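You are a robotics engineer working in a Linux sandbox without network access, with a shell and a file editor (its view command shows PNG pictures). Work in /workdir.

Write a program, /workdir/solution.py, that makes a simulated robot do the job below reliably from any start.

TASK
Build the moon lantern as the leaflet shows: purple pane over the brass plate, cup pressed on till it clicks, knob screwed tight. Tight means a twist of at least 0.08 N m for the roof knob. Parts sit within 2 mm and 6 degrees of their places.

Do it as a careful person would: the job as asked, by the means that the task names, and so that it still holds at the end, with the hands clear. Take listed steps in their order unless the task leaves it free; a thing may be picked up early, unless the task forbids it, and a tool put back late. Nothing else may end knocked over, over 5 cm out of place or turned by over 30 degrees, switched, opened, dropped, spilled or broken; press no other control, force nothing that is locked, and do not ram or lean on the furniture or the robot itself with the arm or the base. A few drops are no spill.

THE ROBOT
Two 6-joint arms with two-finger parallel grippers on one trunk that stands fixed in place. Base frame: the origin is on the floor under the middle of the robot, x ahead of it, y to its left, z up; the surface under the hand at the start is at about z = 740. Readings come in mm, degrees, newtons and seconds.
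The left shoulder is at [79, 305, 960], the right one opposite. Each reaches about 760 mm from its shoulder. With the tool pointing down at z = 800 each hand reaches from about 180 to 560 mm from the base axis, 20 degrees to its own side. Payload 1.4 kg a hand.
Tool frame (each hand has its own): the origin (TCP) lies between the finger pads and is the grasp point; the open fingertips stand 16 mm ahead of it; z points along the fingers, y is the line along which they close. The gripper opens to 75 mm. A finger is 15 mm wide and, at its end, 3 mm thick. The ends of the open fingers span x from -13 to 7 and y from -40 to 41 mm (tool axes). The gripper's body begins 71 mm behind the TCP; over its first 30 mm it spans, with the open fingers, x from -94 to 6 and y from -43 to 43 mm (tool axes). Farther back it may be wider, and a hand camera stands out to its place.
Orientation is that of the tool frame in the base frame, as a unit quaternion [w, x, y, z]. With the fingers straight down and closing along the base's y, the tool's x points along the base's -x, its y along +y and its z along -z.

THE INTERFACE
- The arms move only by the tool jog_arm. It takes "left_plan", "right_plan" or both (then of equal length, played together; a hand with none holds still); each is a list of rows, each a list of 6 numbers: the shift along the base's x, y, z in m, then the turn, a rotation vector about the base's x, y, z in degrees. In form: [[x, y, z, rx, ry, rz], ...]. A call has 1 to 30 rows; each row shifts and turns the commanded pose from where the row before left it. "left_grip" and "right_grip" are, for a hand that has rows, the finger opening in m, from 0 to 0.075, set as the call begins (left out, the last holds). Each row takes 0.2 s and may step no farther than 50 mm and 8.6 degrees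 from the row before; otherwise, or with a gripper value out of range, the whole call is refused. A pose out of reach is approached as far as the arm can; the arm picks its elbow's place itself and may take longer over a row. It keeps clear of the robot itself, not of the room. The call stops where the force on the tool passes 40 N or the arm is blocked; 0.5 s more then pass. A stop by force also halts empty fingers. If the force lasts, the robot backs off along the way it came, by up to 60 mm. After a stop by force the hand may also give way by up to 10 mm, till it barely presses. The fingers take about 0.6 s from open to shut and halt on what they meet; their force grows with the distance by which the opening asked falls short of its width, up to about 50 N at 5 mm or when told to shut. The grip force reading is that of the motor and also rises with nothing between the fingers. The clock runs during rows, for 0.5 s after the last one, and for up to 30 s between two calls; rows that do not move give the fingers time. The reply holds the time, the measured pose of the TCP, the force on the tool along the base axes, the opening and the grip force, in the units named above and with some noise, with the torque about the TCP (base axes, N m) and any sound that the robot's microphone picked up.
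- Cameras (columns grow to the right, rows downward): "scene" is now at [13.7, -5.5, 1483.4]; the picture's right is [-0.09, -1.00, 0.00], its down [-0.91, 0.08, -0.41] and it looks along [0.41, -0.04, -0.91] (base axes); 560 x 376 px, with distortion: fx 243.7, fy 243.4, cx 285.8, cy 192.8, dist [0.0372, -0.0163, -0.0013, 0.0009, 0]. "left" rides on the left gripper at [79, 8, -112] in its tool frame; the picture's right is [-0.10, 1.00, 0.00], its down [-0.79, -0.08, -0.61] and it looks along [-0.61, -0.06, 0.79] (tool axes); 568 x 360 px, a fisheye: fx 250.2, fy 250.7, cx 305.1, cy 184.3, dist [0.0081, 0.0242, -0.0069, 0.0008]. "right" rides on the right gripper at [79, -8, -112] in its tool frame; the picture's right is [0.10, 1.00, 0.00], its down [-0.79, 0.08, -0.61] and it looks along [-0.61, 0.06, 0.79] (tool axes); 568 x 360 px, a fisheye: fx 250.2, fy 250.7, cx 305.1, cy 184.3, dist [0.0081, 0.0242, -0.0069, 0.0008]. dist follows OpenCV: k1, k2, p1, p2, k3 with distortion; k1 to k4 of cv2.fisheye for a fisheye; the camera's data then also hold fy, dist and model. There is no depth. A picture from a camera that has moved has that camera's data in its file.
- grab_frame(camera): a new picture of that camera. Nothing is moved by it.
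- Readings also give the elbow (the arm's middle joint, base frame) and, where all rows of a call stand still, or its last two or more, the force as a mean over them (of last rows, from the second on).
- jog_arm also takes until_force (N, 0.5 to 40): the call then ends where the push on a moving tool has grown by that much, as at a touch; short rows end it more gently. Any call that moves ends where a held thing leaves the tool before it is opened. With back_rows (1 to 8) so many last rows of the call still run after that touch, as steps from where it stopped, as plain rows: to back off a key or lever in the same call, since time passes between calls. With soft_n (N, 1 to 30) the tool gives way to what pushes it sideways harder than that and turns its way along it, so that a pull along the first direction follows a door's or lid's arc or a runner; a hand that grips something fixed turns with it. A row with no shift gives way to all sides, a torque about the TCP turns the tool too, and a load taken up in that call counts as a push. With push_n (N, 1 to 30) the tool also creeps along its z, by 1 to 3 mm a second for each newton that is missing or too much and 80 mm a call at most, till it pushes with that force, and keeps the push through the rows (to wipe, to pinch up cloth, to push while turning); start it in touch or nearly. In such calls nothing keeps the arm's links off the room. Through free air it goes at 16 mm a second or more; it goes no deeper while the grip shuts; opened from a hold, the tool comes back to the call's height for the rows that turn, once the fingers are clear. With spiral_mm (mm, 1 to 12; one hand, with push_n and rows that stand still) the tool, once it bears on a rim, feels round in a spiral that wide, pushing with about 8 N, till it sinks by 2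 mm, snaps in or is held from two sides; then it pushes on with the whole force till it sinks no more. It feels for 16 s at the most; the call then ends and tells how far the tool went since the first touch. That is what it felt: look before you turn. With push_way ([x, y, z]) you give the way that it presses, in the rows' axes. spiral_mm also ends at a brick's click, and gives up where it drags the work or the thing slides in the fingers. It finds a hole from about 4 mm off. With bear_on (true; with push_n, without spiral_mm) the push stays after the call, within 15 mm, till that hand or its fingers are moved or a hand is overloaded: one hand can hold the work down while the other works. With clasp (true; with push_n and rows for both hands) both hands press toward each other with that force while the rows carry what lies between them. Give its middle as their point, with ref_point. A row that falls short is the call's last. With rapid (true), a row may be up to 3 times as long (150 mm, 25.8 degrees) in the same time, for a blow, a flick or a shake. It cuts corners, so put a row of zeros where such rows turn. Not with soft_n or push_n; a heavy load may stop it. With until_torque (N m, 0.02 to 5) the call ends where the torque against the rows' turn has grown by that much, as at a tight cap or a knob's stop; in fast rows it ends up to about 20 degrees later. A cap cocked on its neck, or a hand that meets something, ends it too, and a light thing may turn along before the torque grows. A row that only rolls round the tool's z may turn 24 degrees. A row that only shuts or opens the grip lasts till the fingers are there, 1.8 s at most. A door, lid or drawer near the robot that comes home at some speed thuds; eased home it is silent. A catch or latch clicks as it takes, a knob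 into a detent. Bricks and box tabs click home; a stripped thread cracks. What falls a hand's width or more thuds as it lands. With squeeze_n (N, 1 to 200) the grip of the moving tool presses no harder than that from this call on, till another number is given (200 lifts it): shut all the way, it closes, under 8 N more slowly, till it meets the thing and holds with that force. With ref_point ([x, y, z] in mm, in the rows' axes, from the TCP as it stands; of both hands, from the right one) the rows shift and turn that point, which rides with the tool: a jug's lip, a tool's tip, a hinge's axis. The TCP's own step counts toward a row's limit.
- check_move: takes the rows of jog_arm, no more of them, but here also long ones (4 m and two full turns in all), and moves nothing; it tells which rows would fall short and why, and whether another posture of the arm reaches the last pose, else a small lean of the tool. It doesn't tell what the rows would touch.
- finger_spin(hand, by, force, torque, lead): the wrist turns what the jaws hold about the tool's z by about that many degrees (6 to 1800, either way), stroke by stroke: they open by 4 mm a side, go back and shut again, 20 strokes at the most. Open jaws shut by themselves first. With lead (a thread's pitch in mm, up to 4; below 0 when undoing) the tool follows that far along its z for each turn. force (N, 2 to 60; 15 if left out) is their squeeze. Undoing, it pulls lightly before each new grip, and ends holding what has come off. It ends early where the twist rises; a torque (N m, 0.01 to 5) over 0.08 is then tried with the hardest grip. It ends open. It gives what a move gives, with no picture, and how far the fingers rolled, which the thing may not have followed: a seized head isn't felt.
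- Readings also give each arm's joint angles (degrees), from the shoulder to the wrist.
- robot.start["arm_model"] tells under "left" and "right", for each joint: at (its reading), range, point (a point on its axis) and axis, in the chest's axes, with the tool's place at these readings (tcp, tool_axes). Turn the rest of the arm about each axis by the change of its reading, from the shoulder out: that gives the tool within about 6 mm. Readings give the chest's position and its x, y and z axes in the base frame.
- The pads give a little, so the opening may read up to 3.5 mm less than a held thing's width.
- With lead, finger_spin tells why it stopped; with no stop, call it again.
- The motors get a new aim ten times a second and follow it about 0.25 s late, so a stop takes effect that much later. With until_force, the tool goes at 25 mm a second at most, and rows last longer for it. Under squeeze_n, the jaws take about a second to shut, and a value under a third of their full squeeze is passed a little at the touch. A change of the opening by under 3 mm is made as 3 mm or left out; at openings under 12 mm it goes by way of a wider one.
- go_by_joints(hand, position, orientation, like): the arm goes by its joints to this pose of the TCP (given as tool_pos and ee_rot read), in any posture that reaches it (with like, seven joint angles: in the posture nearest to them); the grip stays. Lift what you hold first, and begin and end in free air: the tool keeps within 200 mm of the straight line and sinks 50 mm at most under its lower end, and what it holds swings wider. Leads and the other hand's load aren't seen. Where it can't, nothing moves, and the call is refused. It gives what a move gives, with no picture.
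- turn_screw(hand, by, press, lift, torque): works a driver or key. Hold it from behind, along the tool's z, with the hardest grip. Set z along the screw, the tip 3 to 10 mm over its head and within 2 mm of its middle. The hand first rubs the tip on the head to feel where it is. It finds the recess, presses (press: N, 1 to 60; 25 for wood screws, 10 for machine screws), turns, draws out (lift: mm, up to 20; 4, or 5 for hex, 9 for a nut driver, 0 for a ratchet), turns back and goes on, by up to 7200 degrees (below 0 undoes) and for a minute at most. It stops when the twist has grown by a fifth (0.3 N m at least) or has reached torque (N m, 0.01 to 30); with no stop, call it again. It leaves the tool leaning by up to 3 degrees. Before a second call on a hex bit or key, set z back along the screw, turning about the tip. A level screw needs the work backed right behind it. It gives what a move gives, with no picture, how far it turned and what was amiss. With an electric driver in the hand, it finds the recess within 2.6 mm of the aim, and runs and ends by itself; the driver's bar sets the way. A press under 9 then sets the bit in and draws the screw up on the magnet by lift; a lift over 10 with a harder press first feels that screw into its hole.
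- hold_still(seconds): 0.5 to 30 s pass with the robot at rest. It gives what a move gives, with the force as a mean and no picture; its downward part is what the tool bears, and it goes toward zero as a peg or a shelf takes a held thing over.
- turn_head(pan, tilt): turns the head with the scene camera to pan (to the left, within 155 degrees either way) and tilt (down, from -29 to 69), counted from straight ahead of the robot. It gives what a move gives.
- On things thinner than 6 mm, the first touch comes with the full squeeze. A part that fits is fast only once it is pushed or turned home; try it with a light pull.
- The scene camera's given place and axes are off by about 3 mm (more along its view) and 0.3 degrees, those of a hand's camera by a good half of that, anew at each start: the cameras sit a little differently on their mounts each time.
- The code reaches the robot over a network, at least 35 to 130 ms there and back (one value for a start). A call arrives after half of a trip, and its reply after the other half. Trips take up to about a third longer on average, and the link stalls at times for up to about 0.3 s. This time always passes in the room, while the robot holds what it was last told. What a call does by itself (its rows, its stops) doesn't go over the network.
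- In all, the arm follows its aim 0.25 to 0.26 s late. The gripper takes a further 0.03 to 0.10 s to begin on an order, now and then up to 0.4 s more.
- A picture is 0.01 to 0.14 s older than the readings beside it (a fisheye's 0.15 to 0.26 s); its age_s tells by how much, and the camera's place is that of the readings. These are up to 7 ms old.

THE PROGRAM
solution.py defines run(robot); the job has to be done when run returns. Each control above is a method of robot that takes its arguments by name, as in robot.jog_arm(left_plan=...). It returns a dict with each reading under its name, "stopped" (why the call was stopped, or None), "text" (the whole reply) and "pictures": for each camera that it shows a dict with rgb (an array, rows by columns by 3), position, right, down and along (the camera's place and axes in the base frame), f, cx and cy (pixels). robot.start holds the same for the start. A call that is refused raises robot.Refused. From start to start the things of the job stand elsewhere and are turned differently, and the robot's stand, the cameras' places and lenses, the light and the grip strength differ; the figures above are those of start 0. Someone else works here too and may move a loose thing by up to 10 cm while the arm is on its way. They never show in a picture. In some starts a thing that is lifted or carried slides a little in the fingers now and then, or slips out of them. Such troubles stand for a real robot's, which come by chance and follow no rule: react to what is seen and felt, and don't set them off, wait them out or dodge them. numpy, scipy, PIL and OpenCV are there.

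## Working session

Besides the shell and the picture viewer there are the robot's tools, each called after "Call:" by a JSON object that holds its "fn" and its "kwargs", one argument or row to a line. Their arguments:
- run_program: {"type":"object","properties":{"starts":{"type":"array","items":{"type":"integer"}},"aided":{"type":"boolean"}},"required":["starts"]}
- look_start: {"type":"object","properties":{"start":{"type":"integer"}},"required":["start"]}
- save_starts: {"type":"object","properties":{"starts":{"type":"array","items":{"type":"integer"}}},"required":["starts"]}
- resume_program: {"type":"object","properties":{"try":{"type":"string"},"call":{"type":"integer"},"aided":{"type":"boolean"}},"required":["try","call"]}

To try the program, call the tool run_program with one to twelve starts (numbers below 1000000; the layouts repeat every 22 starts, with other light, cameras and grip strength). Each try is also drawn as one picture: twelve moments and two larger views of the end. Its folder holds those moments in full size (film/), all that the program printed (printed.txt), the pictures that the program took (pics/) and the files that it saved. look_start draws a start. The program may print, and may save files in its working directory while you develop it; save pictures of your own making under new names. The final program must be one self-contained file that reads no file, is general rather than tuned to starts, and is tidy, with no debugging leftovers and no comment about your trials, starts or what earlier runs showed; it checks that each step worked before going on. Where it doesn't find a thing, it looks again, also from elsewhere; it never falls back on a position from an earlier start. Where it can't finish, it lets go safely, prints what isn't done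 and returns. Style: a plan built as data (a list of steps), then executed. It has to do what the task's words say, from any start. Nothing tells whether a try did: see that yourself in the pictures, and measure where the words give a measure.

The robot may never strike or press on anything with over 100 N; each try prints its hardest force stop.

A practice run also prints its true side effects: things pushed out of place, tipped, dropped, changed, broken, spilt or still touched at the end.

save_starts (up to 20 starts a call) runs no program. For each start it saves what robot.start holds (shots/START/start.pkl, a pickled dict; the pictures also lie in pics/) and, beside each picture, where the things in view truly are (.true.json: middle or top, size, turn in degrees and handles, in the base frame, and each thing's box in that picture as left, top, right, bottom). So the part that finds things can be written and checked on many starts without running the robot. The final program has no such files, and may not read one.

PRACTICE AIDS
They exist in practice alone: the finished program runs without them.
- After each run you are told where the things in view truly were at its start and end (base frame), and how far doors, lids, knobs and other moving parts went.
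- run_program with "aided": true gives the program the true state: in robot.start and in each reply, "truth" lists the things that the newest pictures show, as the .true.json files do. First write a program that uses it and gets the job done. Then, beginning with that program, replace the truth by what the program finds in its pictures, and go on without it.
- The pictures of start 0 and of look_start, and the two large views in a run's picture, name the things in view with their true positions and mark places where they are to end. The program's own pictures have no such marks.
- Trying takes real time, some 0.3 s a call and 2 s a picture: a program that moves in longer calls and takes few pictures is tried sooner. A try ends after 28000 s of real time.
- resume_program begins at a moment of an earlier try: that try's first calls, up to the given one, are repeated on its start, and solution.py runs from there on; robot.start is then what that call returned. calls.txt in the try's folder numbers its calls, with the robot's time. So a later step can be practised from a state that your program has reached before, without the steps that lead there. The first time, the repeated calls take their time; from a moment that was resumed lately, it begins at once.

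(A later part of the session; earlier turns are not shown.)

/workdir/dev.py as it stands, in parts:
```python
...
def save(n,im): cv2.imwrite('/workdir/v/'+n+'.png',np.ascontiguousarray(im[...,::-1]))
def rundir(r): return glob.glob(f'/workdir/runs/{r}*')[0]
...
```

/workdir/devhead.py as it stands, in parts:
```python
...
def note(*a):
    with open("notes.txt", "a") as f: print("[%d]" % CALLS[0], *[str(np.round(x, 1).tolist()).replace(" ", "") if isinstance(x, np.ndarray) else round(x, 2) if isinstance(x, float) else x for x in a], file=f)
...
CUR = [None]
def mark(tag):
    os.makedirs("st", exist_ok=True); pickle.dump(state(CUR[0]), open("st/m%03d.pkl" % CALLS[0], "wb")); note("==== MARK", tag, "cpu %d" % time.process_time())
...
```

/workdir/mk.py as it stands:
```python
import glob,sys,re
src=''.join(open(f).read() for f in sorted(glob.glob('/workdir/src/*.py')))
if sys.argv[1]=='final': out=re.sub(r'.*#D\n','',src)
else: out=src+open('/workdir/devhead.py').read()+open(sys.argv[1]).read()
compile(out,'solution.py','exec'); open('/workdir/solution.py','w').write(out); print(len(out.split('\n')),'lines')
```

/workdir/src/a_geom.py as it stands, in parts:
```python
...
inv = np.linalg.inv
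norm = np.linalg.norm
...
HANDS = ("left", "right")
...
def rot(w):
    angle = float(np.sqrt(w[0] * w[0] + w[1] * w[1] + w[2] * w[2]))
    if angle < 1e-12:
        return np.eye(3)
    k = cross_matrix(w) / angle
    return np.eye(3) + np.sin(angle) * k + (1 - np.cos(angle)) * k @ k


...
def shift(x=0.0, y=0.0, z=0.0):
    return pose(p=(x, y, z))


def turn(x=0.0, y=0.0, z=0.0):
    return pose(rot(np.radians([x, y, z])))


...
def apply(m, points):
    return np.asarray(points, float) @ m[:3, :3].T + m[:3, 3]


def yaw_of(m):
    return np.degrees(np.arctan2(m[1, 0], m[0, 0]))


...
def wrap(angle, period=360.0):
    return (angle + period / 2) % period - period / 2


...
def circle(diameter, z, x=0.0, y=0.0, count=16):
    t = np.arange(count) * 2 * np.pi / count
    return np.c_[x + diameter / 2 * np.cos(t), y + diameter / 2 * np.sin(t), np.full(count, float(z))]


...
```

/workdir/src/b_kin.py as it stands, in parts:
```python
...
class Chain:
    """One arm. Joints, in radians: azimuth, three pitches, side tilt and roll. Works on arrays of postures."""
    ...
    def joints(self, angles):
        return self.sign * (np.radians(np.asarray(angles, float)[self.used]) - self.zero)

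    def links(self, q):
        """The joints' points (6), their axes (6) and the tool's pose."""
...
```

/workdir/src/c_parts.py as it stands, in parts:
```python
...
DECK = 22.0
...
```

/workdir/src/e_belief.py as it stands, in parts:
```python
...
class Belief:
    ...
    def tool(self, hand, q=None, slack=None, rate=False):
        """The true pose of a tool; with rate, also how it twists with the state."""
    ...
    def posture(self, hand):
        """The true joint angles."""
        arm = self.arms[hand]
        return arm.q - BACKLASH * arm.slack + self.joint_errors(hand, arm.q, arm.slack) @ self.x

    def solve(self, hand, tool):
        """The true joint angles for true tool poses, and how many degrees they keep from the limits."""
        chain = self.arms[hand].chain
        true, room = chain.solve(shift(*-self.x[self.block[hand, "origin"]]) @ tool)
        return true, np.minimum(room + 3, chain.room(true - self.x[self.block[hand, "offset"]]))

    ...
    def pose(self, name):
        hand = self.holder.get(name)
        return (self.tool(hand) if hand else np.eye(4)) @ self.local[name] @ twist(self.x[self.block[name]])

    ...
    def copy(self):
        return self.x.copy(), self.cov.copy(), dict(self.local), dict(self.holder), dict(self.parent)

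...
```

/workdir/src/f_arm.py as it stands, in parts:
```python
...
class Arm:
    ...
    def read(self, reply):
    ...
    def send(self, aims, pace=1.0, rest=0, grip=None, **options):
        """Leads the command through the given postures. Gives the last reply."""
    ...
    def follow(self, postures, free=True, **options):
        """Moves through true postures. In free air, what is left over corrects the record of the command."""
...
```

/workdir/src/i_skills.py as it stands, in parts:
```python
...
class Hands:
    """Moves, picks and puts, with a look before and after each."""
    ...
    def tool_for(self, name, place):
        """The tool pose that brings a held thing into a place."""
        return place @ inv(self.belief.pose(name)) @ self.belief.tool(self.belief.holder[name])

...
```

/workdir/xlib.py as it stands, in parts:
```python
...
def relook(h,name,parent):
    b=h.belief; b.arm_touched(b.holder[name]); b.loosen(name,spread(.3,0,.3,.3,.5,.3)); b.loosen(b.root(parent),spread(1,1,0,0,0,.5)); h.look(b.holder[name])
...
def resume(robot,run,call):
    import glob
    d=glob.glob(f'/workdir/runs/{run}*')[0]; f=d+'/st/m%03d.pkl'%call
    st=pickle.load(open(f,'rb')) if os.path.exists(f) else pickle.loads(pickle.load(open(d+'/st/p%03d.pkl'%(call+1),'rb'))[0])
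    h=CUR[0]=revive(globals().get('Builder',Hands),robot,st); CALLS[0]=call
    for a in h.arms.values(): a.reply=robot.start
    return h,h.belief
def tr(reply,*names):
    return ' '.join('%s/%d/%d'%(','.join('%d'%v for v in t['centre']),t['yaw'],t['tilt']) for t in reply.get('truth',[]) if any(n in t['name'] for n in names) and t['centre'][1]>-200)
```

```bash
cd /workdir && grep -v "low:" runs/016_start0/notes.txt | cut -c1-200
```

```text
[211]   line [[0.1,0.7],[-0.2,0.7]] 1.47
[212]    seen [[-0.3,0.0],[-0.7,0.3]] 1.24
[212] TRIAL 1 [0, 0, 0, 0, 0, 2.5] [[-41.0,0.3,16.1],[36.6,0.4,1.4]]
[214]     stir [[-40.2,0.1,13.6],[37.4,1.4,-0.8]] lag2 1.9 450,-29,811/155/0 412,-110,811/65/0 
[215]     stir [[-39.6,-0.2,10.7],[38.1,1.0,-3.3]] lag2 1.9 450,-29,811/155/0 412,-110,811/65/0 
[216]   -> True [[-40.1,-0.6,10.0],[37.7,0.9,-3.9]]
[216] ==== MARK trial cpu 1
[219]   line [[-3.3,2.8],[-3.9,3.1]] 3.82
[220]    seen [[-2.8,3.8],[-3.2,3.9]] 3.24
[221]   line [[-2.0,2.3],[-2.5,2.5]] 5.75
[222]   line [[0.1,1.1],[-0.3,1.2]] 3.77
[223]    seen [[0.2,-0.5],[-0.3,-0.4]] 4.23
[223] TRIAL 1 [0, 0, 0, 0, 0, 2.5] [[-41.2,0.2,19.5],[36.4,0.2,4.5]]
[225]     stir [[-40.2,-0.6,14.6],[37.4,1.3,0.2]] lag2 1.6 450,-29,811/155/0 412,-110,811/65/0 
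[226]     stir [[-39.4,-1.3,11.0],[38.3,0.5,-3.0]] lag2 1.5 450,-29,811/155/0 412,-111,811/65/0 
[227]   -> True [[-39.6,-0.7,10.4],[38.1,1.2,-3.6]]
[227] ==== MARK trial cpu 3
[230]   line [[-0.1,1.5],[-0.3,1.5]] 0.77
[231]    seen [[-0.6,1.0],[-0.9,1.0]] 0.74
[231] TRIAL 1 [0.75, 0, 0, 0, 0, 2.5] [[-41.2,1.2,15.4],[36.5,1.0,0.9]]
[233]     stir [[-43.1,3.0,13.9],[34.5,4.3,-0.9]] lag2 1.8 450,-29,811/155/0 414,-110,811/65/2 
[234]     stir [[-44.0,3.2,13.9],[33.5,4.5,-1.1]] lag2 2.2 450,-29,811/155/0 414,-110,811/65/2 
[235]     stir [[-44.8,3.9,14.0],[32.7,5.2,-1.3]] lag2 2.5 450,-29,811/155/0 414,-110,811/65/3 
[236]   -> False [[-44.7,4.8,13.8],[32.9,6.2,-1.3]]
[236] ==== MARK trial cpu 4
[237] Traceback (most recent call last):
  File "<string>", line 3, in run
  File "solution.py", line 1507, in main
    h.glide('right',h.tool_for(n,shift(z=14)@T()))
    ~~~~~~~^^^^^^^^^^^^^^^^^^^^^^^^^^^^^^^^^^^^^^^
  File "solution.py", line 1321, in glide
    postures = [self.posture(hand, pose(rot(k * turning) @ now[:3, :3], now[:3, 3] + k * way)) for k in shares]
                ~~~~~~~~~~~~^^^^^^^^^^^^^^^^^^^^^^^^^^^^^^^^^^^^^^^^^^^^^^^^^^^^^^^^^^^^^^^^^^
  File "solution.py", line 1296, in posture
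    raise Trouble(f"the {hand} hand cannot reach {tool[:3, 3].round()}")
<run_path>.Trouble: the right hand cannot reach [435. -60. 963.]
```

```bash
cd /workdir
cat > x5.py <<'E'
exec(open('/workdir/xlib.py').read())
def corners(b,n,M): return apply(inv(M)@b.pose(n),[[-39.5,0,0],[39.5,0,0]])
def main(robot):
    h,b=resume(robot,'013',209); a=h.arms['right']; n='purple'
    off=min([shift(0,-45,DECK)@turn(z=t) for t in (0,180)],key=lambda o:abs(wrap(yaw_of(b.pose('base')@o)-yaw_of(b.pose(n)))))
    M=shift(z=100)@b.pose('base')@off
    far=1 if (inv(b.tool('right'))@b.pose(n))[0,0]>0 else -1
    out=np.sign((inv(off)@[0,-99,0,1])[1])
    def at(x,y,z,yaw): return M@shift(-far*x,y,z)@turn(z=yaw*far*out)@shift(far*39.5)
    def go(tag,*ps,pace=.1):
        r=a.follow([h.posture('right',h.tool_for(n,at(*p))) for p in ps],free=False,pace=pace); note(tag,corners(b,n,M),tr(r,'grooved')[:38],tr(r,'base'))
    go('yaw',(31,0,22,17),pace=.3)
    go('down',(31,0,-10,17))
    go('touch',(38,0,-10,17))
    go('sw+',(38,4,-10,17))
    go('sw-',(38,-4,-10,17))
    go('sw0',(38,0,-10,17))
    go('push',(43,0,-10,17))
    go('push',(47,0,-10,17))
    go('push',(50,0,-10,17))
    go('yaw',(49,0,-10,0))
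    go('back',(40,0,-10,0))
    go('tw+',(40,0,-10,3))
    go('tw-',(40,0,-10,-3))
    go('tw0',(39.5,0,-10,0))
    relook(h,n,'base'); note(corners(b,n,M)); mark('in')
E
python mk.py x5.py
```

```text
1512 lines
```

Call:
{"fn": "resume_program", "kwargs": {
  "try": "013_start0",
  "call": 209,
  "aided": true
}}

```text
start 0: the program ran to its end; ended at 438 s after 15 calls; force stops 0; side effects: ml purple is still touched; picture: runs/017_start0/film.png
truly, at the start (base frame, mm): lantern base middle [391.0, -50.0, 754.0], turned 65.0 degrees; battery candle middle [309.0, 343.0, 771.0], turned -12.0 degrees; grooved post middle [444.0, 329.0, 809.0], turned -91.0 degrees; grooved post middle [444.0, 269.0, 809.0], turned -1.0 degrees; grooved post middle [443.0, 209.0, 809.0], turned -91.0 degrees; grooved post middle [442.0, 149.0, 809.0], turned -1.0 degrees; lantern pane middle [384.0, -394.0, 797.0], turned -105.0 degrees; lantern pane middle [276.0, -365.0, 797.0], turned -105.0 degrees; lantern pane middle [438.0, -409.0, 797.0], turned -105.0 degrees; lantern pane middle [330.0, -380.0, 797.0], turned -105.0 degrees; lantern crown middle [277.0, 168.0, 746.0], turned -95.0 degrees; lantern roof middle [402.0, -220.0, 773.0], turned -86.0 degrees; candle cup middle [250.0, -261.0, 750.0], turned 2.0 degrees; roof knob middle [428.0, 72.0, 754.0], turned 83.0 degrees; pane holder middle [359.0, -388.0, 752.0], turned -105.0 degrees; post holder middle [443.0, 239.0, 750.0], turned -91.0 degrees
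truly, at the end (base frame, mm): lantern base middle [391.0, -50.0, 754.0], turned 65.0 degrees; battery candle middle [390.0, -50.0, 802.0], turned 34.0 degrees; grooved post middle [449.0, -31.0, 811.0], turned 155.0 degrees; grooved post middle [412.0, -110.0, 811.0], turned 65.0 degrees; grooved post middle [369.0, 10.0, 811.0], turned -115.0 degrees; grooved post middle [331.0, -72.0, 811.0], turned -25.0 degrees; lantern pane middle [441.0, -63.0, 910.0], turned 65.0 degrees; lantern pane middle [276.0, -365.0, 797.0], turned -105.0 degrees; lantern crown middle [277.0, 168.0, 746.0], turned -95.0 degrees; lantern roof middle [402.0, -220.0, 773.0], turned -86.0 degrees; candle cup middle [391.0, -50.0, 772.0], turned -38.0 degrees; roof knob middle [428.0, 72.0, 754.0], turned 83.0 degrees; leaflet middle [683.0, -166.0, 873.0], turned -75.0 degrees; post holder middle [443.0, 239.0, 750.0], turned -91.0 degrees; pane holder middle [359.0, -388.0, 752.0], turned -105.0 degrees
```

```bash
cd /workdir && grep -v "low:" runs/017_start0/notes.txt | cut -c1-200
```

```text
[210] yaw [[-38.6,4.4,21.7],[37.1,27.1,20.6]] 450,-29,811/155/0 412,-110,811/65/0 36 391,-50,754/65/0
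[211] down [[-39.0,3.6,-0.0],[36.4,27.0,-1.8]] 451,-29,811/155/0 412,-110,811/65/0 36 391,-50,754/65/0
[212] touch [[-41.5,2.3,0.1],[34.0,25.3,-1.4]] 450,-29,811/155/0 412,-110,811/65/0 36 391,-50,754/65/0
[213] sw+ [[-40.8,3.9,-0.0],[34.7,27.2,-1.4]] 451,-29,811/155/0 412,-110,811/65/0 36 391,-50,754/65/0
[214] sw- [[-45.1,3.5,0.5],[30.6,26.2,-1.1]] 451,-28,811/155/1 412,-110,811/65/0 36 391,-50,754/65/0
[215] sw0 [[-44.5,4.9,-0.9],[31.0,27.9,-2.5]] 451,-28,811/155/1 412,-110,811/65/0 36 391,-50,754/65/0
[216] push [[-46.1,3.9,0.3],[29.7,26.2,-0.7]] 451,-28,811/155/1 412,-110,811/65/0 36 391,-50,754/65/0
[217] push [[-47.7,3.4,0.8],[28.0,25.9,0.0]] 451,-28,811/155/1 412,-110,811/65/0 36 391,-50,754/65/0
[218] push [[-52.0,3.4,1.1],[23.6,26.3,-0.1]] 452,-26,811/155/3 412,-110,811/65/0 36 391,-50,754/65/0
[219] yaw [[-58.6,9.2,1.0],[20.3,9.1,-1.6]] 450,-29,811/154/0 412,-110,811/65/0 36 391,-50,754/65/0
[220] back [[-54.3,10.5,1.4],[24.6,10.4,-2.5]] 450,-30,811/154/2 412,-110,811/65/0 36 391,-50,754/65/0
[221] tw+ [[-53.6,8.6,0.2],[25.2,12.9,-3.7]] 449,-31,811/155/2 412,-110,811/65/0 36 391,-50,754/65/0
[222] tw- [[-53.7,7.1,0.4],[25.1,3.2,-3.2]] 449,-31,811/154/2 412,-110,811/65/0 36 391,-50,754/65/0
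[223] tw0 [[-52.7,7.1,0.2],[26.3,7.0,-3.2]] 449,-31,811/155/2 412,-110,811/65/0 36 391,-50,754/65/0
[224] [[-52.2,6.8,0.4],[26.7,6.8,-3.0]]
[224] ==== MARK in cpu 1
```

```bash
cd /workdir && cat > fr.py <<'E'
from dev import *
def chain_logs(parts):
    L=[]
    for r,last in parts: L+=[x for x in pickle.load(open(rundir(r)+'/log.pkl','rb')) if x[0]<=last and (not L or x[0]>L[-1][0])]
    return L
def series(L,st,hand):
    ch=Chain(st,hand); q0=ch.joints(st[hand+'_joint angles']); cmd=ch.tool(q0); out=[]
    for n,f,kw,r in L:
        if f!='jog_arm' or hand+'_plan' not in kw: continue
        cs=[cmd]
        for row in kw[hand+'_plan']: cmd=pose(rot(np.radians(row[3:]))@cmd[:3,:3],cmd[:3,3]+1000*np.array(row[:3])); cs.append(cmd)
        q=ch.joints(r[hand+'_joint angles'])
        out.append(dict(n=n,c=np.degrees(ch.solve(np.array(cs))[0]),q0=np.degrees(q0),q=np.degrees(q),stopped=r['stopped'],F=r[hand+'_contact_force'],T=r[hand+'_ft_torque'],ch=ch,t=r['time_s']))
        if r['stopped']: cmd=ch.tool(q)
        q0=q
    return out
if __name__=='__main__':
    st=pickle.load(open('shots/0/start.pkl','rb'))
    S=series(chain_logs([('011',43),('012',195),('013',209),('017',999)]),st,'right')
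    for s in S[-20:]: print(s['n'],len(s['c'])-1,'dc',(s['c'][-1]-s['c'][0]).round(1),'dq',(s['q']-s['q0']).round(1),'lag',(s['c'][-1]-s['q']).round(1))
E
python fr.py; ls runs; python -c "
import pickle;st=pickle.load(open('shots/0/start.pkl','rb'));print(st['arm_model']['right']['range'])"; ls shots
```

```text
200 4 dc [-0.8  3.2  3.2 -6.6 -0.  -1. ] dq [-0.5  3.3  3.2 -6.8  0.2 -1. ] lag [-0.5  1.   0.9 -0.9  0.8 -0.6]
202 15 dc [-0.6  1.3  1.1 -2.7 -2.  -0.4] dq [-0.6  1.3  1.  -2.7 -0.2 -0.2] lag [-0.5  1.   1.  -0.9 -1.  -0.8]
204 1 dc [0. 0. 0. 0. 0. 0.] dq [ 0.   0.1  0.1  0.   0.  -0.1] lag [-0.5  0.9  0.9 -0.9 -1.  -0.7]
205 7 dc [ 0.  -5.5 -5.1  8.9 -0.   0. ] dq [ 0.  -2.7 -3.5  7.3 -0.1  0. ] lag [-0.5 -1.9 -0.7  0.7 -0.9 -0.7]
207 30 dc [  46.5   10.5  -51.1   34.   -14.4 -102.4] dq [  45.5    7.2  -50.    33.1  -14.6 -101.7] lag [ 0.5  1.3 -1.8  1.6 -0.7 -1.3]
208 11 dc [  7.   16.4 -11.   -3.5  -1.9 -15. ] dq [  6.9  16.9 -11.6  -0.9  -1.9 -15.9] lag [ 0.6  0.9 -1.2 -1.  -0.6 -0.5]
210 9 dc [ -2.1  -3.3   2.9   0.2  -2.1 -17.8] dq [ -1.1  -0.1   0.5  -0.1  -1.9 -17.4] lag [-0.4 -2.3  1.3 -0.7 -0.8 -0.8]
211 11 dc [ 1.3 -1.2  9.4 -8.4  1.9 -0. ] dq [ 0.4 -2.7  9.2 -7.6  0.2 -0.4] lag [ 0.6 -0.9  1.5 -1.5  0.9 -0.5]
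212 8 dc [ 0.5  4.  -4.   3.8  0.1  2.5] dq [ 0.3  1.2 -1.8  1.3  0.3  1. ] lag [ 0.8  1.9 -0.7  1.   0.7  1. ]
213 6 dc [-1.7  0.7 -0.   0.  -0.1 -2.5] dq [-0.5  0.3 -0.5  0.4  0.  -0.8] lag [-0.5  2.2 -0.2  0.6  0.6 -0.7]
214 10 dc [ 2.2 -3.5  2.3 -3.4  0.1  2.9] dq [ 0.9 -0.5  0.6 -1.4  0.5  1.3] lag [ 0.8 -0.8  1.5 -1.3  0.2  0.9]
215 8 dc [-1.8  2.9 -1.1  0.  -0.  -2.5] dq [-0.5  0.   0.3 -0.3  0.  -0.8] lag [-0.4  2.1  0.1 -1.   0.2 -0.7]
216 9 dc [ 1.7  1.3 -3.4  4.1  0.   2.4] dq [ 0.6  1.5 -2.7  2.2  0.1  1.2] lag [ 0.6  1.9 -0.6  0.9  0.1  0.4]
217 5 dc [ 0.3  1.1 -1.8  0.7 -0.  -0. ] dq [ 0.1  0.9 -1.6  1.   0.   0. ] lag [ 0.8  2.  -0.8  0.6  0.1  0.4]
218 8 dc [ 0.2  0.8 -1.4 -2.3  0.  -0. ] dq [ 0.3  0.5 -0.9 -0.1  0.   0. ] lag [ 0.7  2.4 -1.3 -1.5  0.1  0.4]
219 27 dc [ 0.7 -4.9  5.8 -4.1  2.7 18.1] dq [ 0.7 -1.9  3.3 -5.   2.8 17.5] lag [ 0.7 -0.7  1.3 -0.6  0.   1.1]
220 9 dc [-1.9 -2.3  3.8 -1.5 -2.  -2.6] dq [-0.9 -2.5  4.2 -2.6 -0.8 -0.9] lag [-0.3 -0.4  0.8  0.6 -1.2 -0.6]
221 10 dc [-0.2  2.5 -0.6  3.4 -0.5 -3.1] dq [-0.1  0.1  0.2  0.7 -0.8 -3.3] lag [-0.4  2.   0.1  3.2 -0.9 -0.5]
222 14 dc [ 1.6 -0.6  1.  -1.   2.9  8.3] dq [ 0.7  0.1 -0.2 -0.1  1.4  6.8] lag [0.6 1.3 1.3 2.3 0.7 1. ]
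223 11 dc [-1.5  0.2 -0.3  0.4 -2.4 -5.2] dq [-0.5 -0.1  0.1  0.3 -0.9 -3.4] lag [-0.4  1.6  0.9  2.4 -0.9 -0.8]
003_start0
004_start0
005_start0
006_start0
007_start22
007_start23
007_start24
007_start25
007_start26
007_start27
007_start28
007_start29
007_start30
007_start31
007_start32
008_start0
009_start0
009_start23
010_start0
010_start23
011_start0
012_start0
013_start0
014_start0
015_start0
016_start0
017_start0
[[-148.0, 173.0], [-88.0, 118.0], [0.0, 0.0], [2.0, 175.0], [-88.0, 88.0], [2.0, 178.0], [-118.0, 118.0]]
0
1
10
11
12
13
14
15
16
17
18
19
2
20
21
3
4
5
6
7
8
9
```

```bash
cd /workdir && cat > fr2.py <<'E'
from fr import *
import matplotlib
E
python -c "import matplotlib" ; cat > fr2.py <<'E'
from fr import *
st=pickle.load(open('shots/0/start.pkl','rb'))
rows=[]
for parts in ([('011',43),('012',195),('013',999)],[('008',999)],[('009_start0',999)],[('010_start0',999)]):
  for hand in HANDS:
    for s in series(chain_logs(parts),st,hand):
        c=s['c']; d=np.diff(c,axis=0)
        pts,ax,_=s['ch'].links(np.radians(s['q'])); arm=np.cross(ax[1],pts[1:4]-pts[4])[:,2]
        if norm(s['F'])>14: continue
        for j in range(6):
            mv=np.flatnonzero(np.abs(d[:,j])>.01)
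            if not len(mv): continue
            k=mv[-1]; sg=np.sign(d[k,j]); i=k
            while i>0 and d[i-1,j]*sg>-.01: i-=1
            stroke=abs(c[k+1,j]-c[i,j])
            rows.append((hand=='left',j,sg,stroke,abs(d[k,j]),(c[-1,j]-s['q'][j])*sg,arm[0],arm[1],s['n'],len(d)-1-k,abs(s['q'][j]-s['q0'][j])))
R=np.array(rows,float)
W,H=400,250; im=np.full((H*6,W*4,3),255,np.uint8)
for j in range(6):
    for col,(left,xs) in enumerate(((0,'speed'),(1,'speed'),(0,'arm'),(1,'arm'))):
        r=R[(R[:,0]==left)&(R[:,1]==j)&(R[:,3]>[1.5,5,3.5,3,2.5,2.5][j])]
        x0,y0=col*W,j*H
        for v in range(4): cv2.line(im,(x0,y0+H-20-v*65),(x0+W-10,y0+H-20-v*65),(200,200,200))
        cv2.putText(im,'j%d %s %s'%(j+1,'left' if left else 'right',xs),(x0+5,y0+15),0,.5,(0,0,0))
        for v in r:
            x=(np.log10(v[4])+1.5)/2.5 if xs=='speed' else (abs(v[6]) if j!=2 else abs(v[7]))/550
            cv2.circle(im,(int(x0+x*W),int(y0+H-20-v[5]*65)),2,(255,0,0) if v[2]>0 else (0,0,255),-1)
save('a',im)
E
python fr2.py
```

```text
Traceback (most recent call last):
  File "<string>", line 1, in <module>
    import matplotlib
ModuleNotFoundError: No module named 'matplotlib'
```

View /workdir/v/a.png

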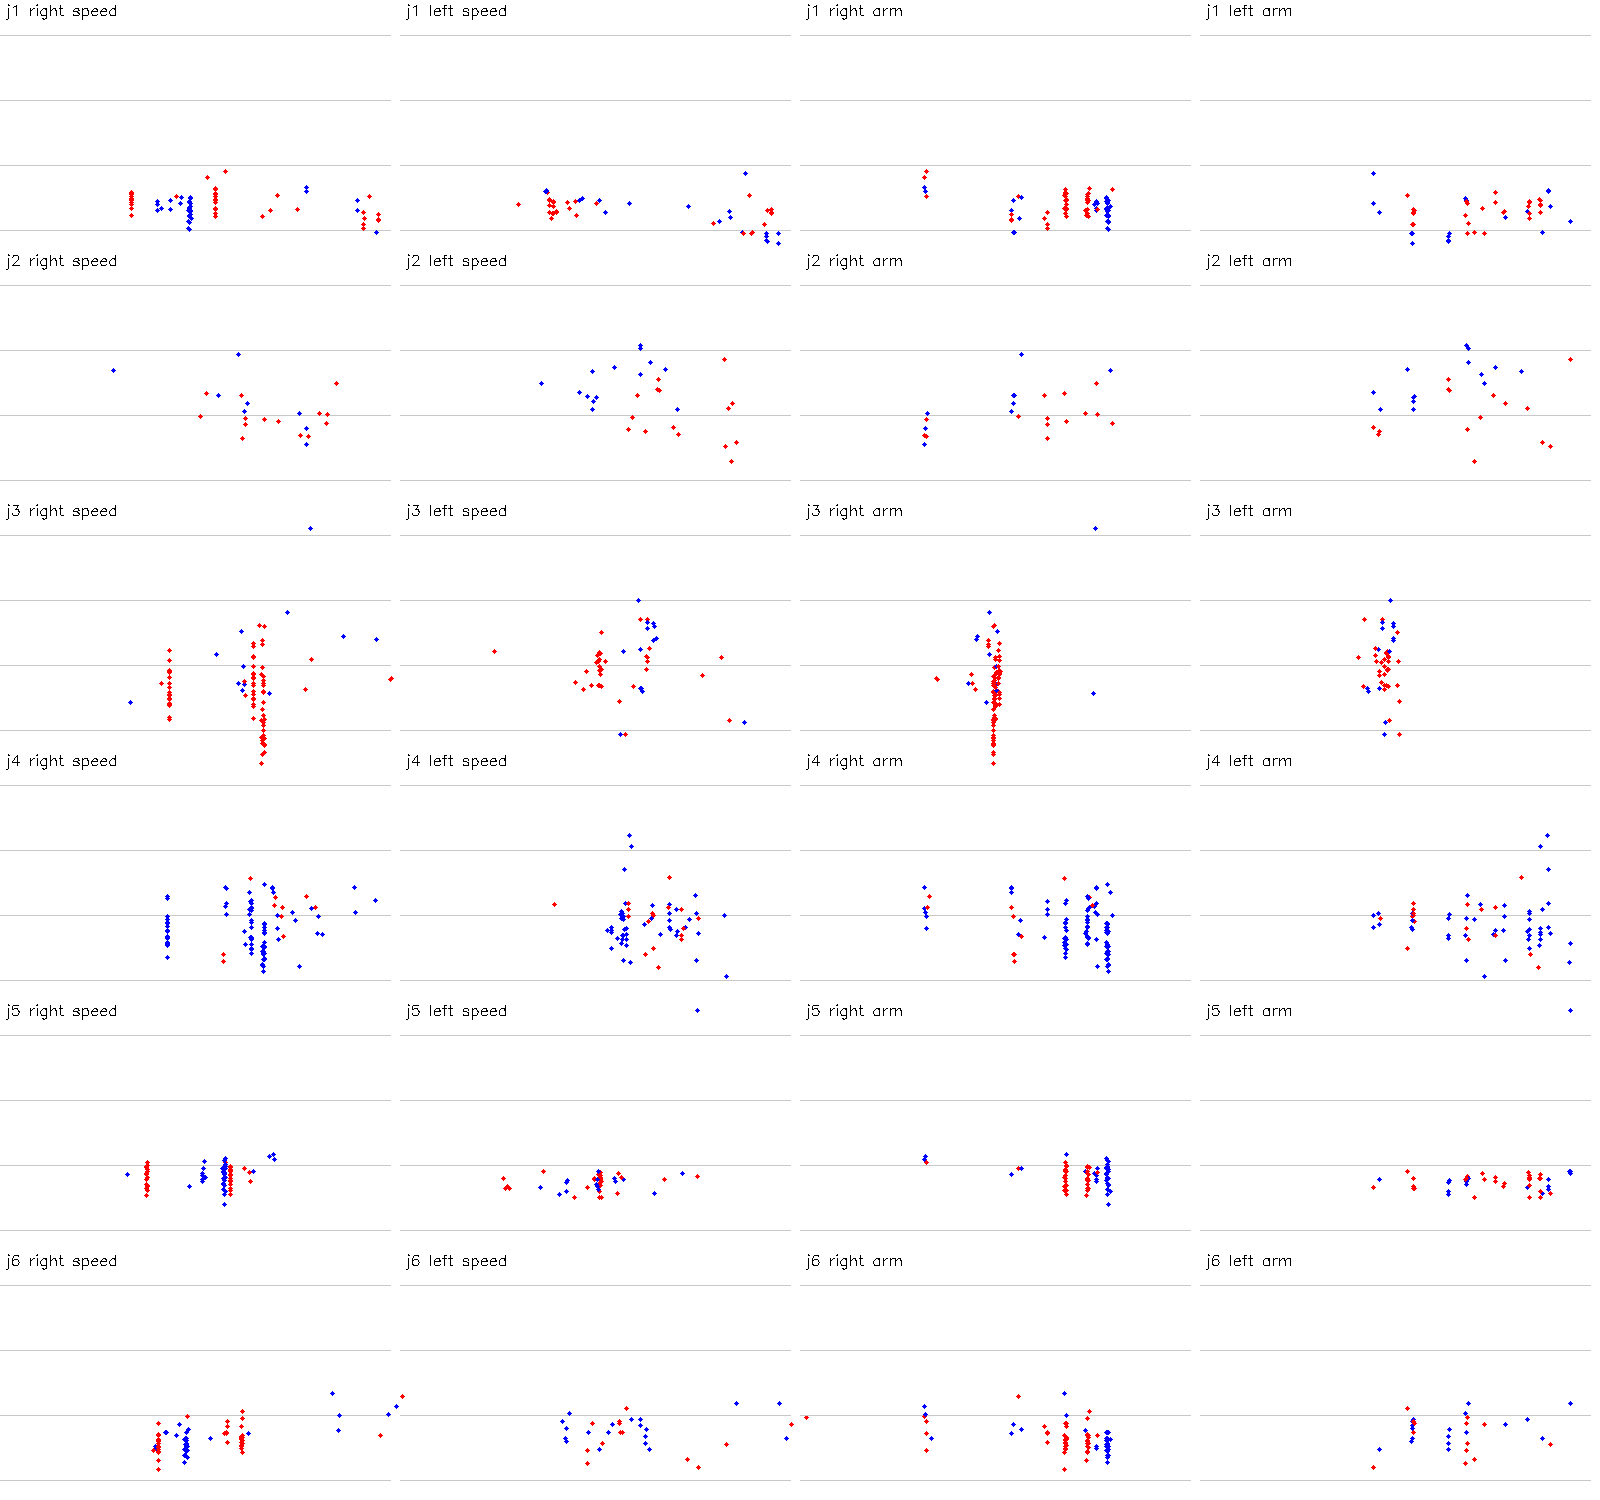

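```bash
cd /workdir && cat > fr3.py <<'E'
from fr import *
st=pickle.load(open('shots/0/start.pkl','rb'))
S=series(chain_logs([('011',43),('012',195),('013',999)]),st,'right')
for s in S[-48:]: print(s['n'],len(s['c'])-1,'dc',(s['c'][-1]-s['c'][0]).round(1),'q',(s['q']-S[-1]['q']).round(2),'lag',(s['c'][-1]-s['q']).round(2))
E
python fr3.py
```

```text
204 1 dc [0. 0. 0. 0. 0. 0.] q [-52.5 -18.8  55.5 -31.5  15.8 117.4] lag [-0.51  0.91  0.88 -0.93 -0.95 -0.67]
205 7 dc [ 0.  -5.5 -5.1  8.9 -0.   0. ] q [-52.5 -21.5  52.  -24.2  15.7 117.4] lag [-0.51 -1.94 -0.72  0.67 -0.86 -0.67]
207 30 dc [  46.5   10.5  -51.1   34.   -14.4 -102.4] q [ -7.  -14.3   2.    8.9   1.1  15.7] lag [ 0.52  1.32 -1.8   1.57 -0.67 -1.33]
208 11 dc [  7.   16.4 -11.   -3.5  -1.9 -15. ] q [-0.1  2.6 -9.6  8.  -0.8 -0.2] lag [ 0.62  0.87 -1.16 -0.99 -0.63 -0.45]
210 13 dc [-0.7 -5.4 10.2 -8.3  0.6  0.5] q [ 0.2 -0.2 -2.2  0.1 -0.2  0.5] lag [-0.36 -1.69  1.6  -1.34 -0.6  -0.62]
212 14 dc [-0.2 -0.9  2.1 -0.2  0.1 -0.1] q [ 0.1 -0.8  0.8 -0.7  0.4  0.5] lag [-0.45 -1.99  0.75 -0.74 -1.06 -0.73]
213 15 dc [-0.1 -0.3 -0.6 -0.  -0.4 -0.1] q [-0.1 -1.2  0.4 -0.9 -0.2  0.4] lag [-0.31 -1.91  0.53 -0.54 -0.82 -0.73]
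214 15 dc [ 0.   0.  -0.3  0.6  0.  -0. ] q [ 0.  -1.2 -1.   0.6  0.   0.3] lag [-0.4  -1.9   1.59 -1.47 -1.01 -0.64]
215 16 dc [ 0.   0.   1.  -0.7  0.   0. ] q [-0.1 -1.2  0.6 -0.7  0.   0.3] lag [-0.3  -1.89  0.96 -0.86 -1.01 -0.64]
216 16 dc [ 0.   0.  -0.5  0.4  0.   0. ] q [-0.1 -1.4  1.1 -0.8 -0.2  0.1] lag [-0.29 -1.68 -0.01 -0.34 -0.81 -0.43]
217 16 dc [ 0.   0.  -0.8  0.5  0.  -0. ] q [ 0.1 -1.5 -0.5  0.1  0.1  0.3] lag [-0.49 -1.57  0.76 -0.73 -1.1  -0.63]
218 15 dc [-0.  -0.   0.5 -0.2 -0.   0. ] q [ 0.1 -1.5  0.3 -0.1 -0.1  0.4] lag [-0.51 -1.57  0.42 -0.76 -0.95 -0.73]
219 5 dc [0.5 3.4 0.1 0.9 0.6 0.8] q [ 0.2 -0.9  0.5 -0.2 -0.2  0.5] lag [-0.11  1.26  0.27  0.29 -0.3  -0.02]
220 5 dc [-0.   0.7  0.  -0.  -0.  -0. ] q [ 0.1 -0.4  0.6 -0.3 -0.2  0.4] lag [-0.01  1.43  0.21  0.37 -0.3   0.08]
221 5 dc [-0.   0.7  0.  -0.  -0.  -0. ] q [ 0.1 -0.4  0.7 -0.3 -0.2  0.4] lag [-0.01  2.11  0.14  0.35 -0.3   0.08]
223 15 dc [-0.5 -4.8 -0.  -0.9 -0.4 -0.8] q [-0.2 -1.2  0.5 -0.3 -0.1  0.2] lag [-0.24 -1.88  0.31 -0.52 -0.81 -0.56]
225 16 dc [ 0.1  0.2 -0.5  0.1  0.   0.1] q [ 0.  -1.4 -0.5  0.2  0.1  0.3] lag [-0.34 -1.53  0.82 -0.87 -0.98 -0.61]
226 16 dc [ 0.   0.   0.4 -0.1  0.   0. ] q [ 0.1 -1.4  0.6 -0.5  0.2  0.3] lag [-0.44 -1.53  0.07 -0.31 -1.07 -0.61]
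227 16 dc [ 0.  0. -0.  0.  0.  0.] q [ 0.  -1.4  0.1 -0.1  0.1  0.3] lag [-0.33 -1.53  0.57 -0.71 -0.97 -0.61]
228 15 dc [ 0.   0.  -0.2  0.1  0.   0. ] q [ 0.1 -1.4  0.4 -0.1  0.1  0.3] lag [-0.43 -1.52  0.11 -0.57 -0.97 -0.61]
229 16 dc [ 0.  0. -0.  0.  0.  0.] q [ 0.  -1.4 -0.2  0.2  0.1  0.2] lag [-0.33 -1.52  0.71 -0.87 -0.97 -0.51]
230 15 dc [ 0.   0.   0.1 -0.1  0.   0. ] q [ 0.1 -1.4 -0.1  0.   0.1  0.3] lag [-0.43 -1.52  0.69 -0.81 -0.97 -0.61]
231 15 dc [0. 0. 0. 0. 0. 0.] q [ 0.  -1.5  0.   0.   0.1  0.3] lag [-0.33 -1.42  0.6  -0.81 -0.97 -0.61]
232 5 dc [ 0.3  3.4 -0.1  0.9  0.6  0.7] q [ 0.  -1.3  0.4 -0.1  0.   0.4] lag [ 0.01  1.81  0.06  0.16 -0.3  -0.02]
233 5 dc [-0.   0.7  0.  -0.  -0.  -0. ] q [ 0.  -0.5  0.5 -0.1  0.   0.4] lag [ 0.01  1.68 -0.01  0.14 -0.3  -0.02]
234 5 dc [-0.   0.7  0.  -0.  -0.  -0. ] q [ 0.  -0.3  0.6 -0.2  0.   0.4] lag [ 0.01  2.16 -0.08  0.23 -0.3  -0.02]
236 17 dc [-0.3 -4.7 -0.1 -0.7 -0.5 -0.7] q [-0.1 -1.3  0.6 -0.3  0.1  0.2] lag [-0.22 -1.51 -0.16 -0.33 -0.89 -0.55]
238 15 dc [-0.   0.2 -0.5 -0.1 -0.1  0. ] q [-0.1 -1.5 -0.3 -0.2 -0.3  0.2] lag [-0.23 -1.08  0.22 -0.49 -0.55 -0.55]
239 16 dc [0.  0.  0.1 0.3 0.  0. ] q [ 0.  -1.5  0.1  0.   0.   0.1] lag [-0.32 -1.08 -0.12 -0.41 -0.85 -0.45]
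240 15 dc [ 0.   0.  -0.   0.   0.2 -0. ] q [-0.1 -1.5  0.1  0.1  0.2  0.1] lag [-0.22 -1.08 -0.12 -0.51 -0.87 -0.45]
241 16 dc [ 0.   0.4  0.  -0.   0.   0. ] q [ 0.  -1.5  0.2 -0.1  0.1  0.1] lag [-0.32 -0.71 -0.21 -0.31 -0.77 -0.45]
242 14 dc [ 0.   0.4  0.  -0.   0.   0. ] q [-0.1 -1.5  0.1  0.   0.3  0.2] lag [-0.22 -0.35 -0.11 -0.42 -0.97 -0.55]
243 14 dc [ 0.   0.4 -0.   0.  -0.   0. ] q [ 0.  -1.2  0.1 -0.2  0.1  0.1] lag [-0.32 -0.3  -0.11 -0.21 -0.79 -0.45]
244 14 dc [ 0.   0.1 -0.   0.   0.   0. ] q [ 0.  -1.2  0.5 -0.2  0.2  0. ] lag [-0.32 -0.15 -0.52 -0.21 -0.89 -0.35]
245 5 dc [0.3 3.  0.3 0.6 0.6 0.4] q [ 0.  -0.4  0.6 -0.2  0.2  0.1] lag [-0.    2.03 -0.33  0.38 -0.28 -0.01]
246 5 dc [-0.   0.7 -0.   0.  -0.  -0. ] q [ 0.  -0.3  0.6 -0.3  0.2  0.1] lag [-0.    2.62 -0.34  0.48 -0.28 -0.01]
247 5 dc [-0.   0.7 -0.   0.  -0.  -0. ] q [ 0.  -0.3  0.7 -0.3  0.2  0.1] lag [-0.    3.32 -0.46  0.49 -0.28 -0.01]
249 16 dc [-0.3 -4.3 -0.4 -0.5 -0.5 -0.3] q [ 0.  -0.5 -0.3  0.1  0.3  0.3] lag [-0.31 -0.75  0.15 -0.39 -0.93 -0.52]
251 14 dc [-0.  -0.4 -0.1 -0.  -0.1 -0.2] q [-0.1 -0.5  0.1 -0.1  0.1  0.1] lag [-0.22 -1.14 -0.38 -0.22 -0.8  -0.47]
252 16 dc [ 0.  -0.4 -0.   0.   0.   0. ] q [-0.1 -0.6 -0.2  0.2  0.   0.1] lag [-0.21 -1.39 -0.08 -0.51 -0.69 -0.47]
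253 14 dc [ 0.  -0.3 -0.1 -0.   0.   0. ] q [-0.3 -0.8 -0.2 -0.1 -0.3  0. ] lag [-0.01 -1.48 -0.23 -0.24 -0.39 -0.37]
254 14 dc [ 0.  -0.1 -0.   0.   0.   0. ] q [-0.2 -0.8 -0.3  0.1  0.   0.1] lag [-0.11 -1.57 -0.13 -0.44 -0.69 -0.47]
255 14 dc [ 0.3 -0.1 -0.   0.   0.2 -0. ] q [ 0.1 -1.  -0.1 -0.2  0.4  0. ] lag [-0.13 -1.44 -0.34 -0.13 -0.9  -0.37]
256 14 dc [ 0.   0.   0.   0.  -0.1  0. ] q [ 0.1 -1.  -0.2  0.1  0.   0. ] lag [-0.13 -1.44 -0.24 -0.43 -0.62 -0.37]
257 14 dc [ 0.  0. -0.  0.  0.  0.] q [ 0.  -1.1 -0.6  0.1  0.1 -0.1] lag [-0.03 -1.34  0.16 -0.43 -0.72 -0.27]
258 5 dc [ 0.3  3.1 -0.2  0.8  0.5  0.4] q [ 0.  -0.9 -0.3  0.   0.1  0. ] lag [ 0.25  1.61 -0.33  0.52 -0.26 -0.02]
259 5 dc [-0.   0.7  0.  -0.  -0.  -0. ] q [ 0.  -0.2 -0.2  0.   0.1  0. ] lag [ 0.25  1.57 -0.39  0.5  -0.26 -0.02]
260 5 dc [-0.   0.7  0.  -0.  -0.  -0. ] q [0. 0. 0. 0. 0. 0.] lag [ 0.25  2.04 -0.55  0.49 -0.17 -0.02]
```

```bash
cd /workdir && cat > x6.py <<'E'
exec(open('/workdir/xlib.py').read())
def main(robot):
    h=CUR[0]=Hands(robot); b=h.belief; a=h.arms['right']
    q0=a.chain.solve(shift(480,-230,960)@turn(z=10)@turn(y=155))[0]; one=np.radians(np.array([1,-1,1,-1,1,1.]))
    a.send([q0],rest=2)
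    def stroke(to,n=10,rest=2):
        a.send(np.linspace(a.aim,q0+to*one,n+1)[1:],rest=rest); return np.degrees(a.aim-a.q)*np.degrees(one)
    def measure(tag):
        l=np.array([stroke(t) for t in (3.5,-3.5,3.5,-3.5,3.5,-3.5)]); note(tag,'t',a.reply['time_s'],'off',np.round(l.mean(0),2).tolist(),'band',np.round((l[::2].mean(0)-l[1::2].mean(0))/2,2).tolist())
    stroke(-3.5); measure('first'); measure('again')
    for i in range(3): a.read(robot.hold_still(seconds=30)); note(' hold',np.round(np.degrees(a.aim-a.q)*np.degrees(one),2).tolist())
    measure('after hold')
    for i in range(25): a.send([],rest=1)
    note(' zero',np.round(np.degrees(a.aim-a.q)*np.degrees(one),2).tolist())
    measure('after zero calls')
    for i in range(14):
        a.send([q0+3.5*one]+list(np.linspace(q0+3.5*one,q0-3.5*one,11)[1:]),rest=2); note(' cyc',np.round(np.degrees(a.aim-a.q)*np.degrees(one),2).tolist())
    measure('after cycles')
E
python mk.py x6.py
```

```text
1504 lines
```

Call:
{"fn": "run_program", "kwargs": {
  "starts": [0],
  "aided": true
}}

```text
start 0: the program ran to its end; ended at 254 s after 74 calls; force stops 0; side effects: none; picture: runs/018_start0/film.png
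truly, at the start (base frame, mm): lantern base middle [391.0, -50.0, 754.0], turned 65.0 degrees; battery candle middle [309.0, 343.0, 771.0], turned -12.0 degrees; grooved post middle [444.0, 329.0, 809.0], turned -91.0 degrees; grooved post middle [444.0, 269.0, 809.0], turned -1.0 degrees; grooved post middle [443.0, 209.0, 809.0], turned -91.0 degrees; grooved post middle [442.0, 149.0, 809.0], turned -1.0 degrees; lantern pane middle [384.0, -394.0, 797.0], turned -105.0 degrees; lantern pane middle [276.0, -365.0, 797.0], turned -105.0 degrees; lantern pane middle [438.0, -409.0, 797.0], turned -105.0 degrees; lantern pane middle [330.0, -380.0, 797.0], turned -105.0 degrees; lantern crown middle [277.0, 168.0, 746.0], turned -95.0 degrees; lantern roof middle [402.0, -220.0, 773.0], turned -86.0 degrees; candle cup middle [250.0, -261.0, 750.0], turned 2.0 degrees; roof knob middle [428.0, 72.0, 754.0], turned 83.0 degrees; pane holder middle [359.0, -388.0, 752.0], turned -105.0 degrees; post holder middle [443.0, 239.0, 750.0], turned -91.0 degrees
truly, at the end (base frame, mm): lantern base middle [391.0, -50.0, 754.0], turned 65.0 degrees; battery candle middle [309.0, 343.0, 771.0], turned -12.0 degrees; grooved post middle [444.0, 329.0, 809.0], turned -91.0 degrees; grooved post middle [444.0, 269.0, 809.0], turned -1.0 degrees; grooved post middle [443.0, 209.0, 809.0], turned -91.0 degrees; grooved post middle [442.0, 149.0, 809.0], turned -1.0 degrees; lantern pane middle [384.0, -394.0, 797.0], turned -105.0 degrees; lantern pane middle [276.0, -365.0, 797.0], turned -105.0 degrees; lantern pane middle [438.0, -409.0, 797.0], turned -105.0 degrees; lantern pane middle [330.0, -380.0, 797.0], turned -105.0 degrees; lantern crown middle [277.0, 168.0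, 746.0], turned -95.0 degrees; lantern roof middle [402.0, -220.0, 773.0], turned -86.0 degrees; candle cup middle [250.0, -261.0, 750.0], turned 2.0 degrees; roof knob middle [428.0, 72.0, 754.0], turned 83.0 degrees; leaflet middle [683.0, -166.0, 873.0], turned -75.0 degrees; pane holder middle [359.0, -388.0, 752.0], turned -105.0 degrees
```

```bash
cd /workdir && cat runs/018_start0/notes.txt | cut -c1-200
```

```text
[8] first t 22.8 off [0.06, 0.27, 0.01, 0.12, -0.01, -0.01] band [0.41, 1.44, 1.1, 0.94, 0.93, 0.72]
[14] again t 40.7 off [0.03, 0.28, -0.09, 0.03, -0.05, -0.09] band [0.46, 1.52, 1.17, 0.98, 1.0, 0.7]
[15]  hold [-0.22, -1.01, -0.63, -0.87, -0.97, -0.72]
[16]  hold [-0.19, -0.81, -0.31, -0.79, -0.94, -0.62]
[17]  hold [-0.16, -0.63, -0.11, -0.68, -0.85, -0.52]
[23] after hold t 150.4 off [0.08, 0.24, -0.11, 0.04, 0.01, -0.01] band [0.43, 1.45, 1.05, 0.95, 0.99, 0.65]
[48]  zero [-0.22, -0.97, -0.66, -0.76, -1.03, -0.63]
[54] after zero calls t 187.9 off [0.08, 0.28, -0.07, 0.01, 0.06, -0.11] band [0.43, 1.43, 1.02, 0.92, 1.0, 0.72]
[55]  cyc [-0.38, -1.3, -1.33, -0.98, -0.84, -0.72]
[56]  cyc [-0.46, -1.06, -1.01, -1.02, -0.85, -0.62]
[57]  cyc [-0.44, -1.14, -1.21, -0.97, -0.96, -0.72]
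[58]  cyc [-0.45, -1.21, -1.42, -1.39, -1.05, -0.72]
[59]  cyc [-0.33, -1.09, -0.93, -0.69, -0.82, -0.53]
[60]  cyc [-0.48, -0.98, -1.02, -0.81, -1.04, -1.02]
[61]  cyc [-0.46, -1.09, -0.9, -0.71, -0.95, -0.72]
[62]  cyc [-0.32, -1.11, -1.01, -0.8, -1.13, -0.73]
[63]  cyc [-0.38, -0.98, -0.8, -0.73, -0.94, -0.82]
[64]  cyc [-0.47, -0.9, -0.83, -0.78, -0.95, -0.92]
[65]  cyc [-0.41, -0.96, -0.85, -0.58, -0.93, -0.63]
[66]  cyc [-0.38, -1.1, -1.1, -1.11, -0.94, -0.82]
[67]  cyc [-0.37, -0.78, -0.6, -0.52, -0.95, -0.72]
[68]  cyc [-0.35, -0.75, -0.49, -0.59, -1.05, -0.62]
[74] after cycles t 253.5 off [0.1, 0.74, 0.54, 0.35, 0.02, -0.06] band [0.48, 1.49, 1.2, 1.0, 1.0, 0.77]
```

```bash
cd /workdir
cat > x6.py <<'E'
exec(open('/workdir/xlib.py').read())
def main(robot):
    h=CUR[0]=Hands(robot); b=h.belief; one=np.radians(np.array([1,1,-1,1,1,1.])); out=[]
    for hand,s in zip(HANDS,(1,-1)):
        a=h.arms[hand]
        for r,z,lean in ((230,980,0),(330,980,5),(400,980,10),(480,980,25),(570,980,45)):
            q0=a.chain.solve(shift(60,s*300,z)@turn(z=s*10)@shift(r)@turn(y=180-lean))[0]
            a.send([q0-3*one],rest=1,pace=.7)
            for n,amp in ((8,2.7),(8,2.7),(20,2.7),(4,2.7)):
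                for d in (1,-1):
                    a.send(np.linspace(a.aim,q0+d*amp*one,n+1)[1:],rest=2); out.append((hand,r,n,d,a.q.copy(),np.degrees(a.aim-a.q)*np.degrees(one)))
    pickle.dump(out,open('band.pkl','wb'))
E
python mk.py x6.py
```

```text
1498 lines
```

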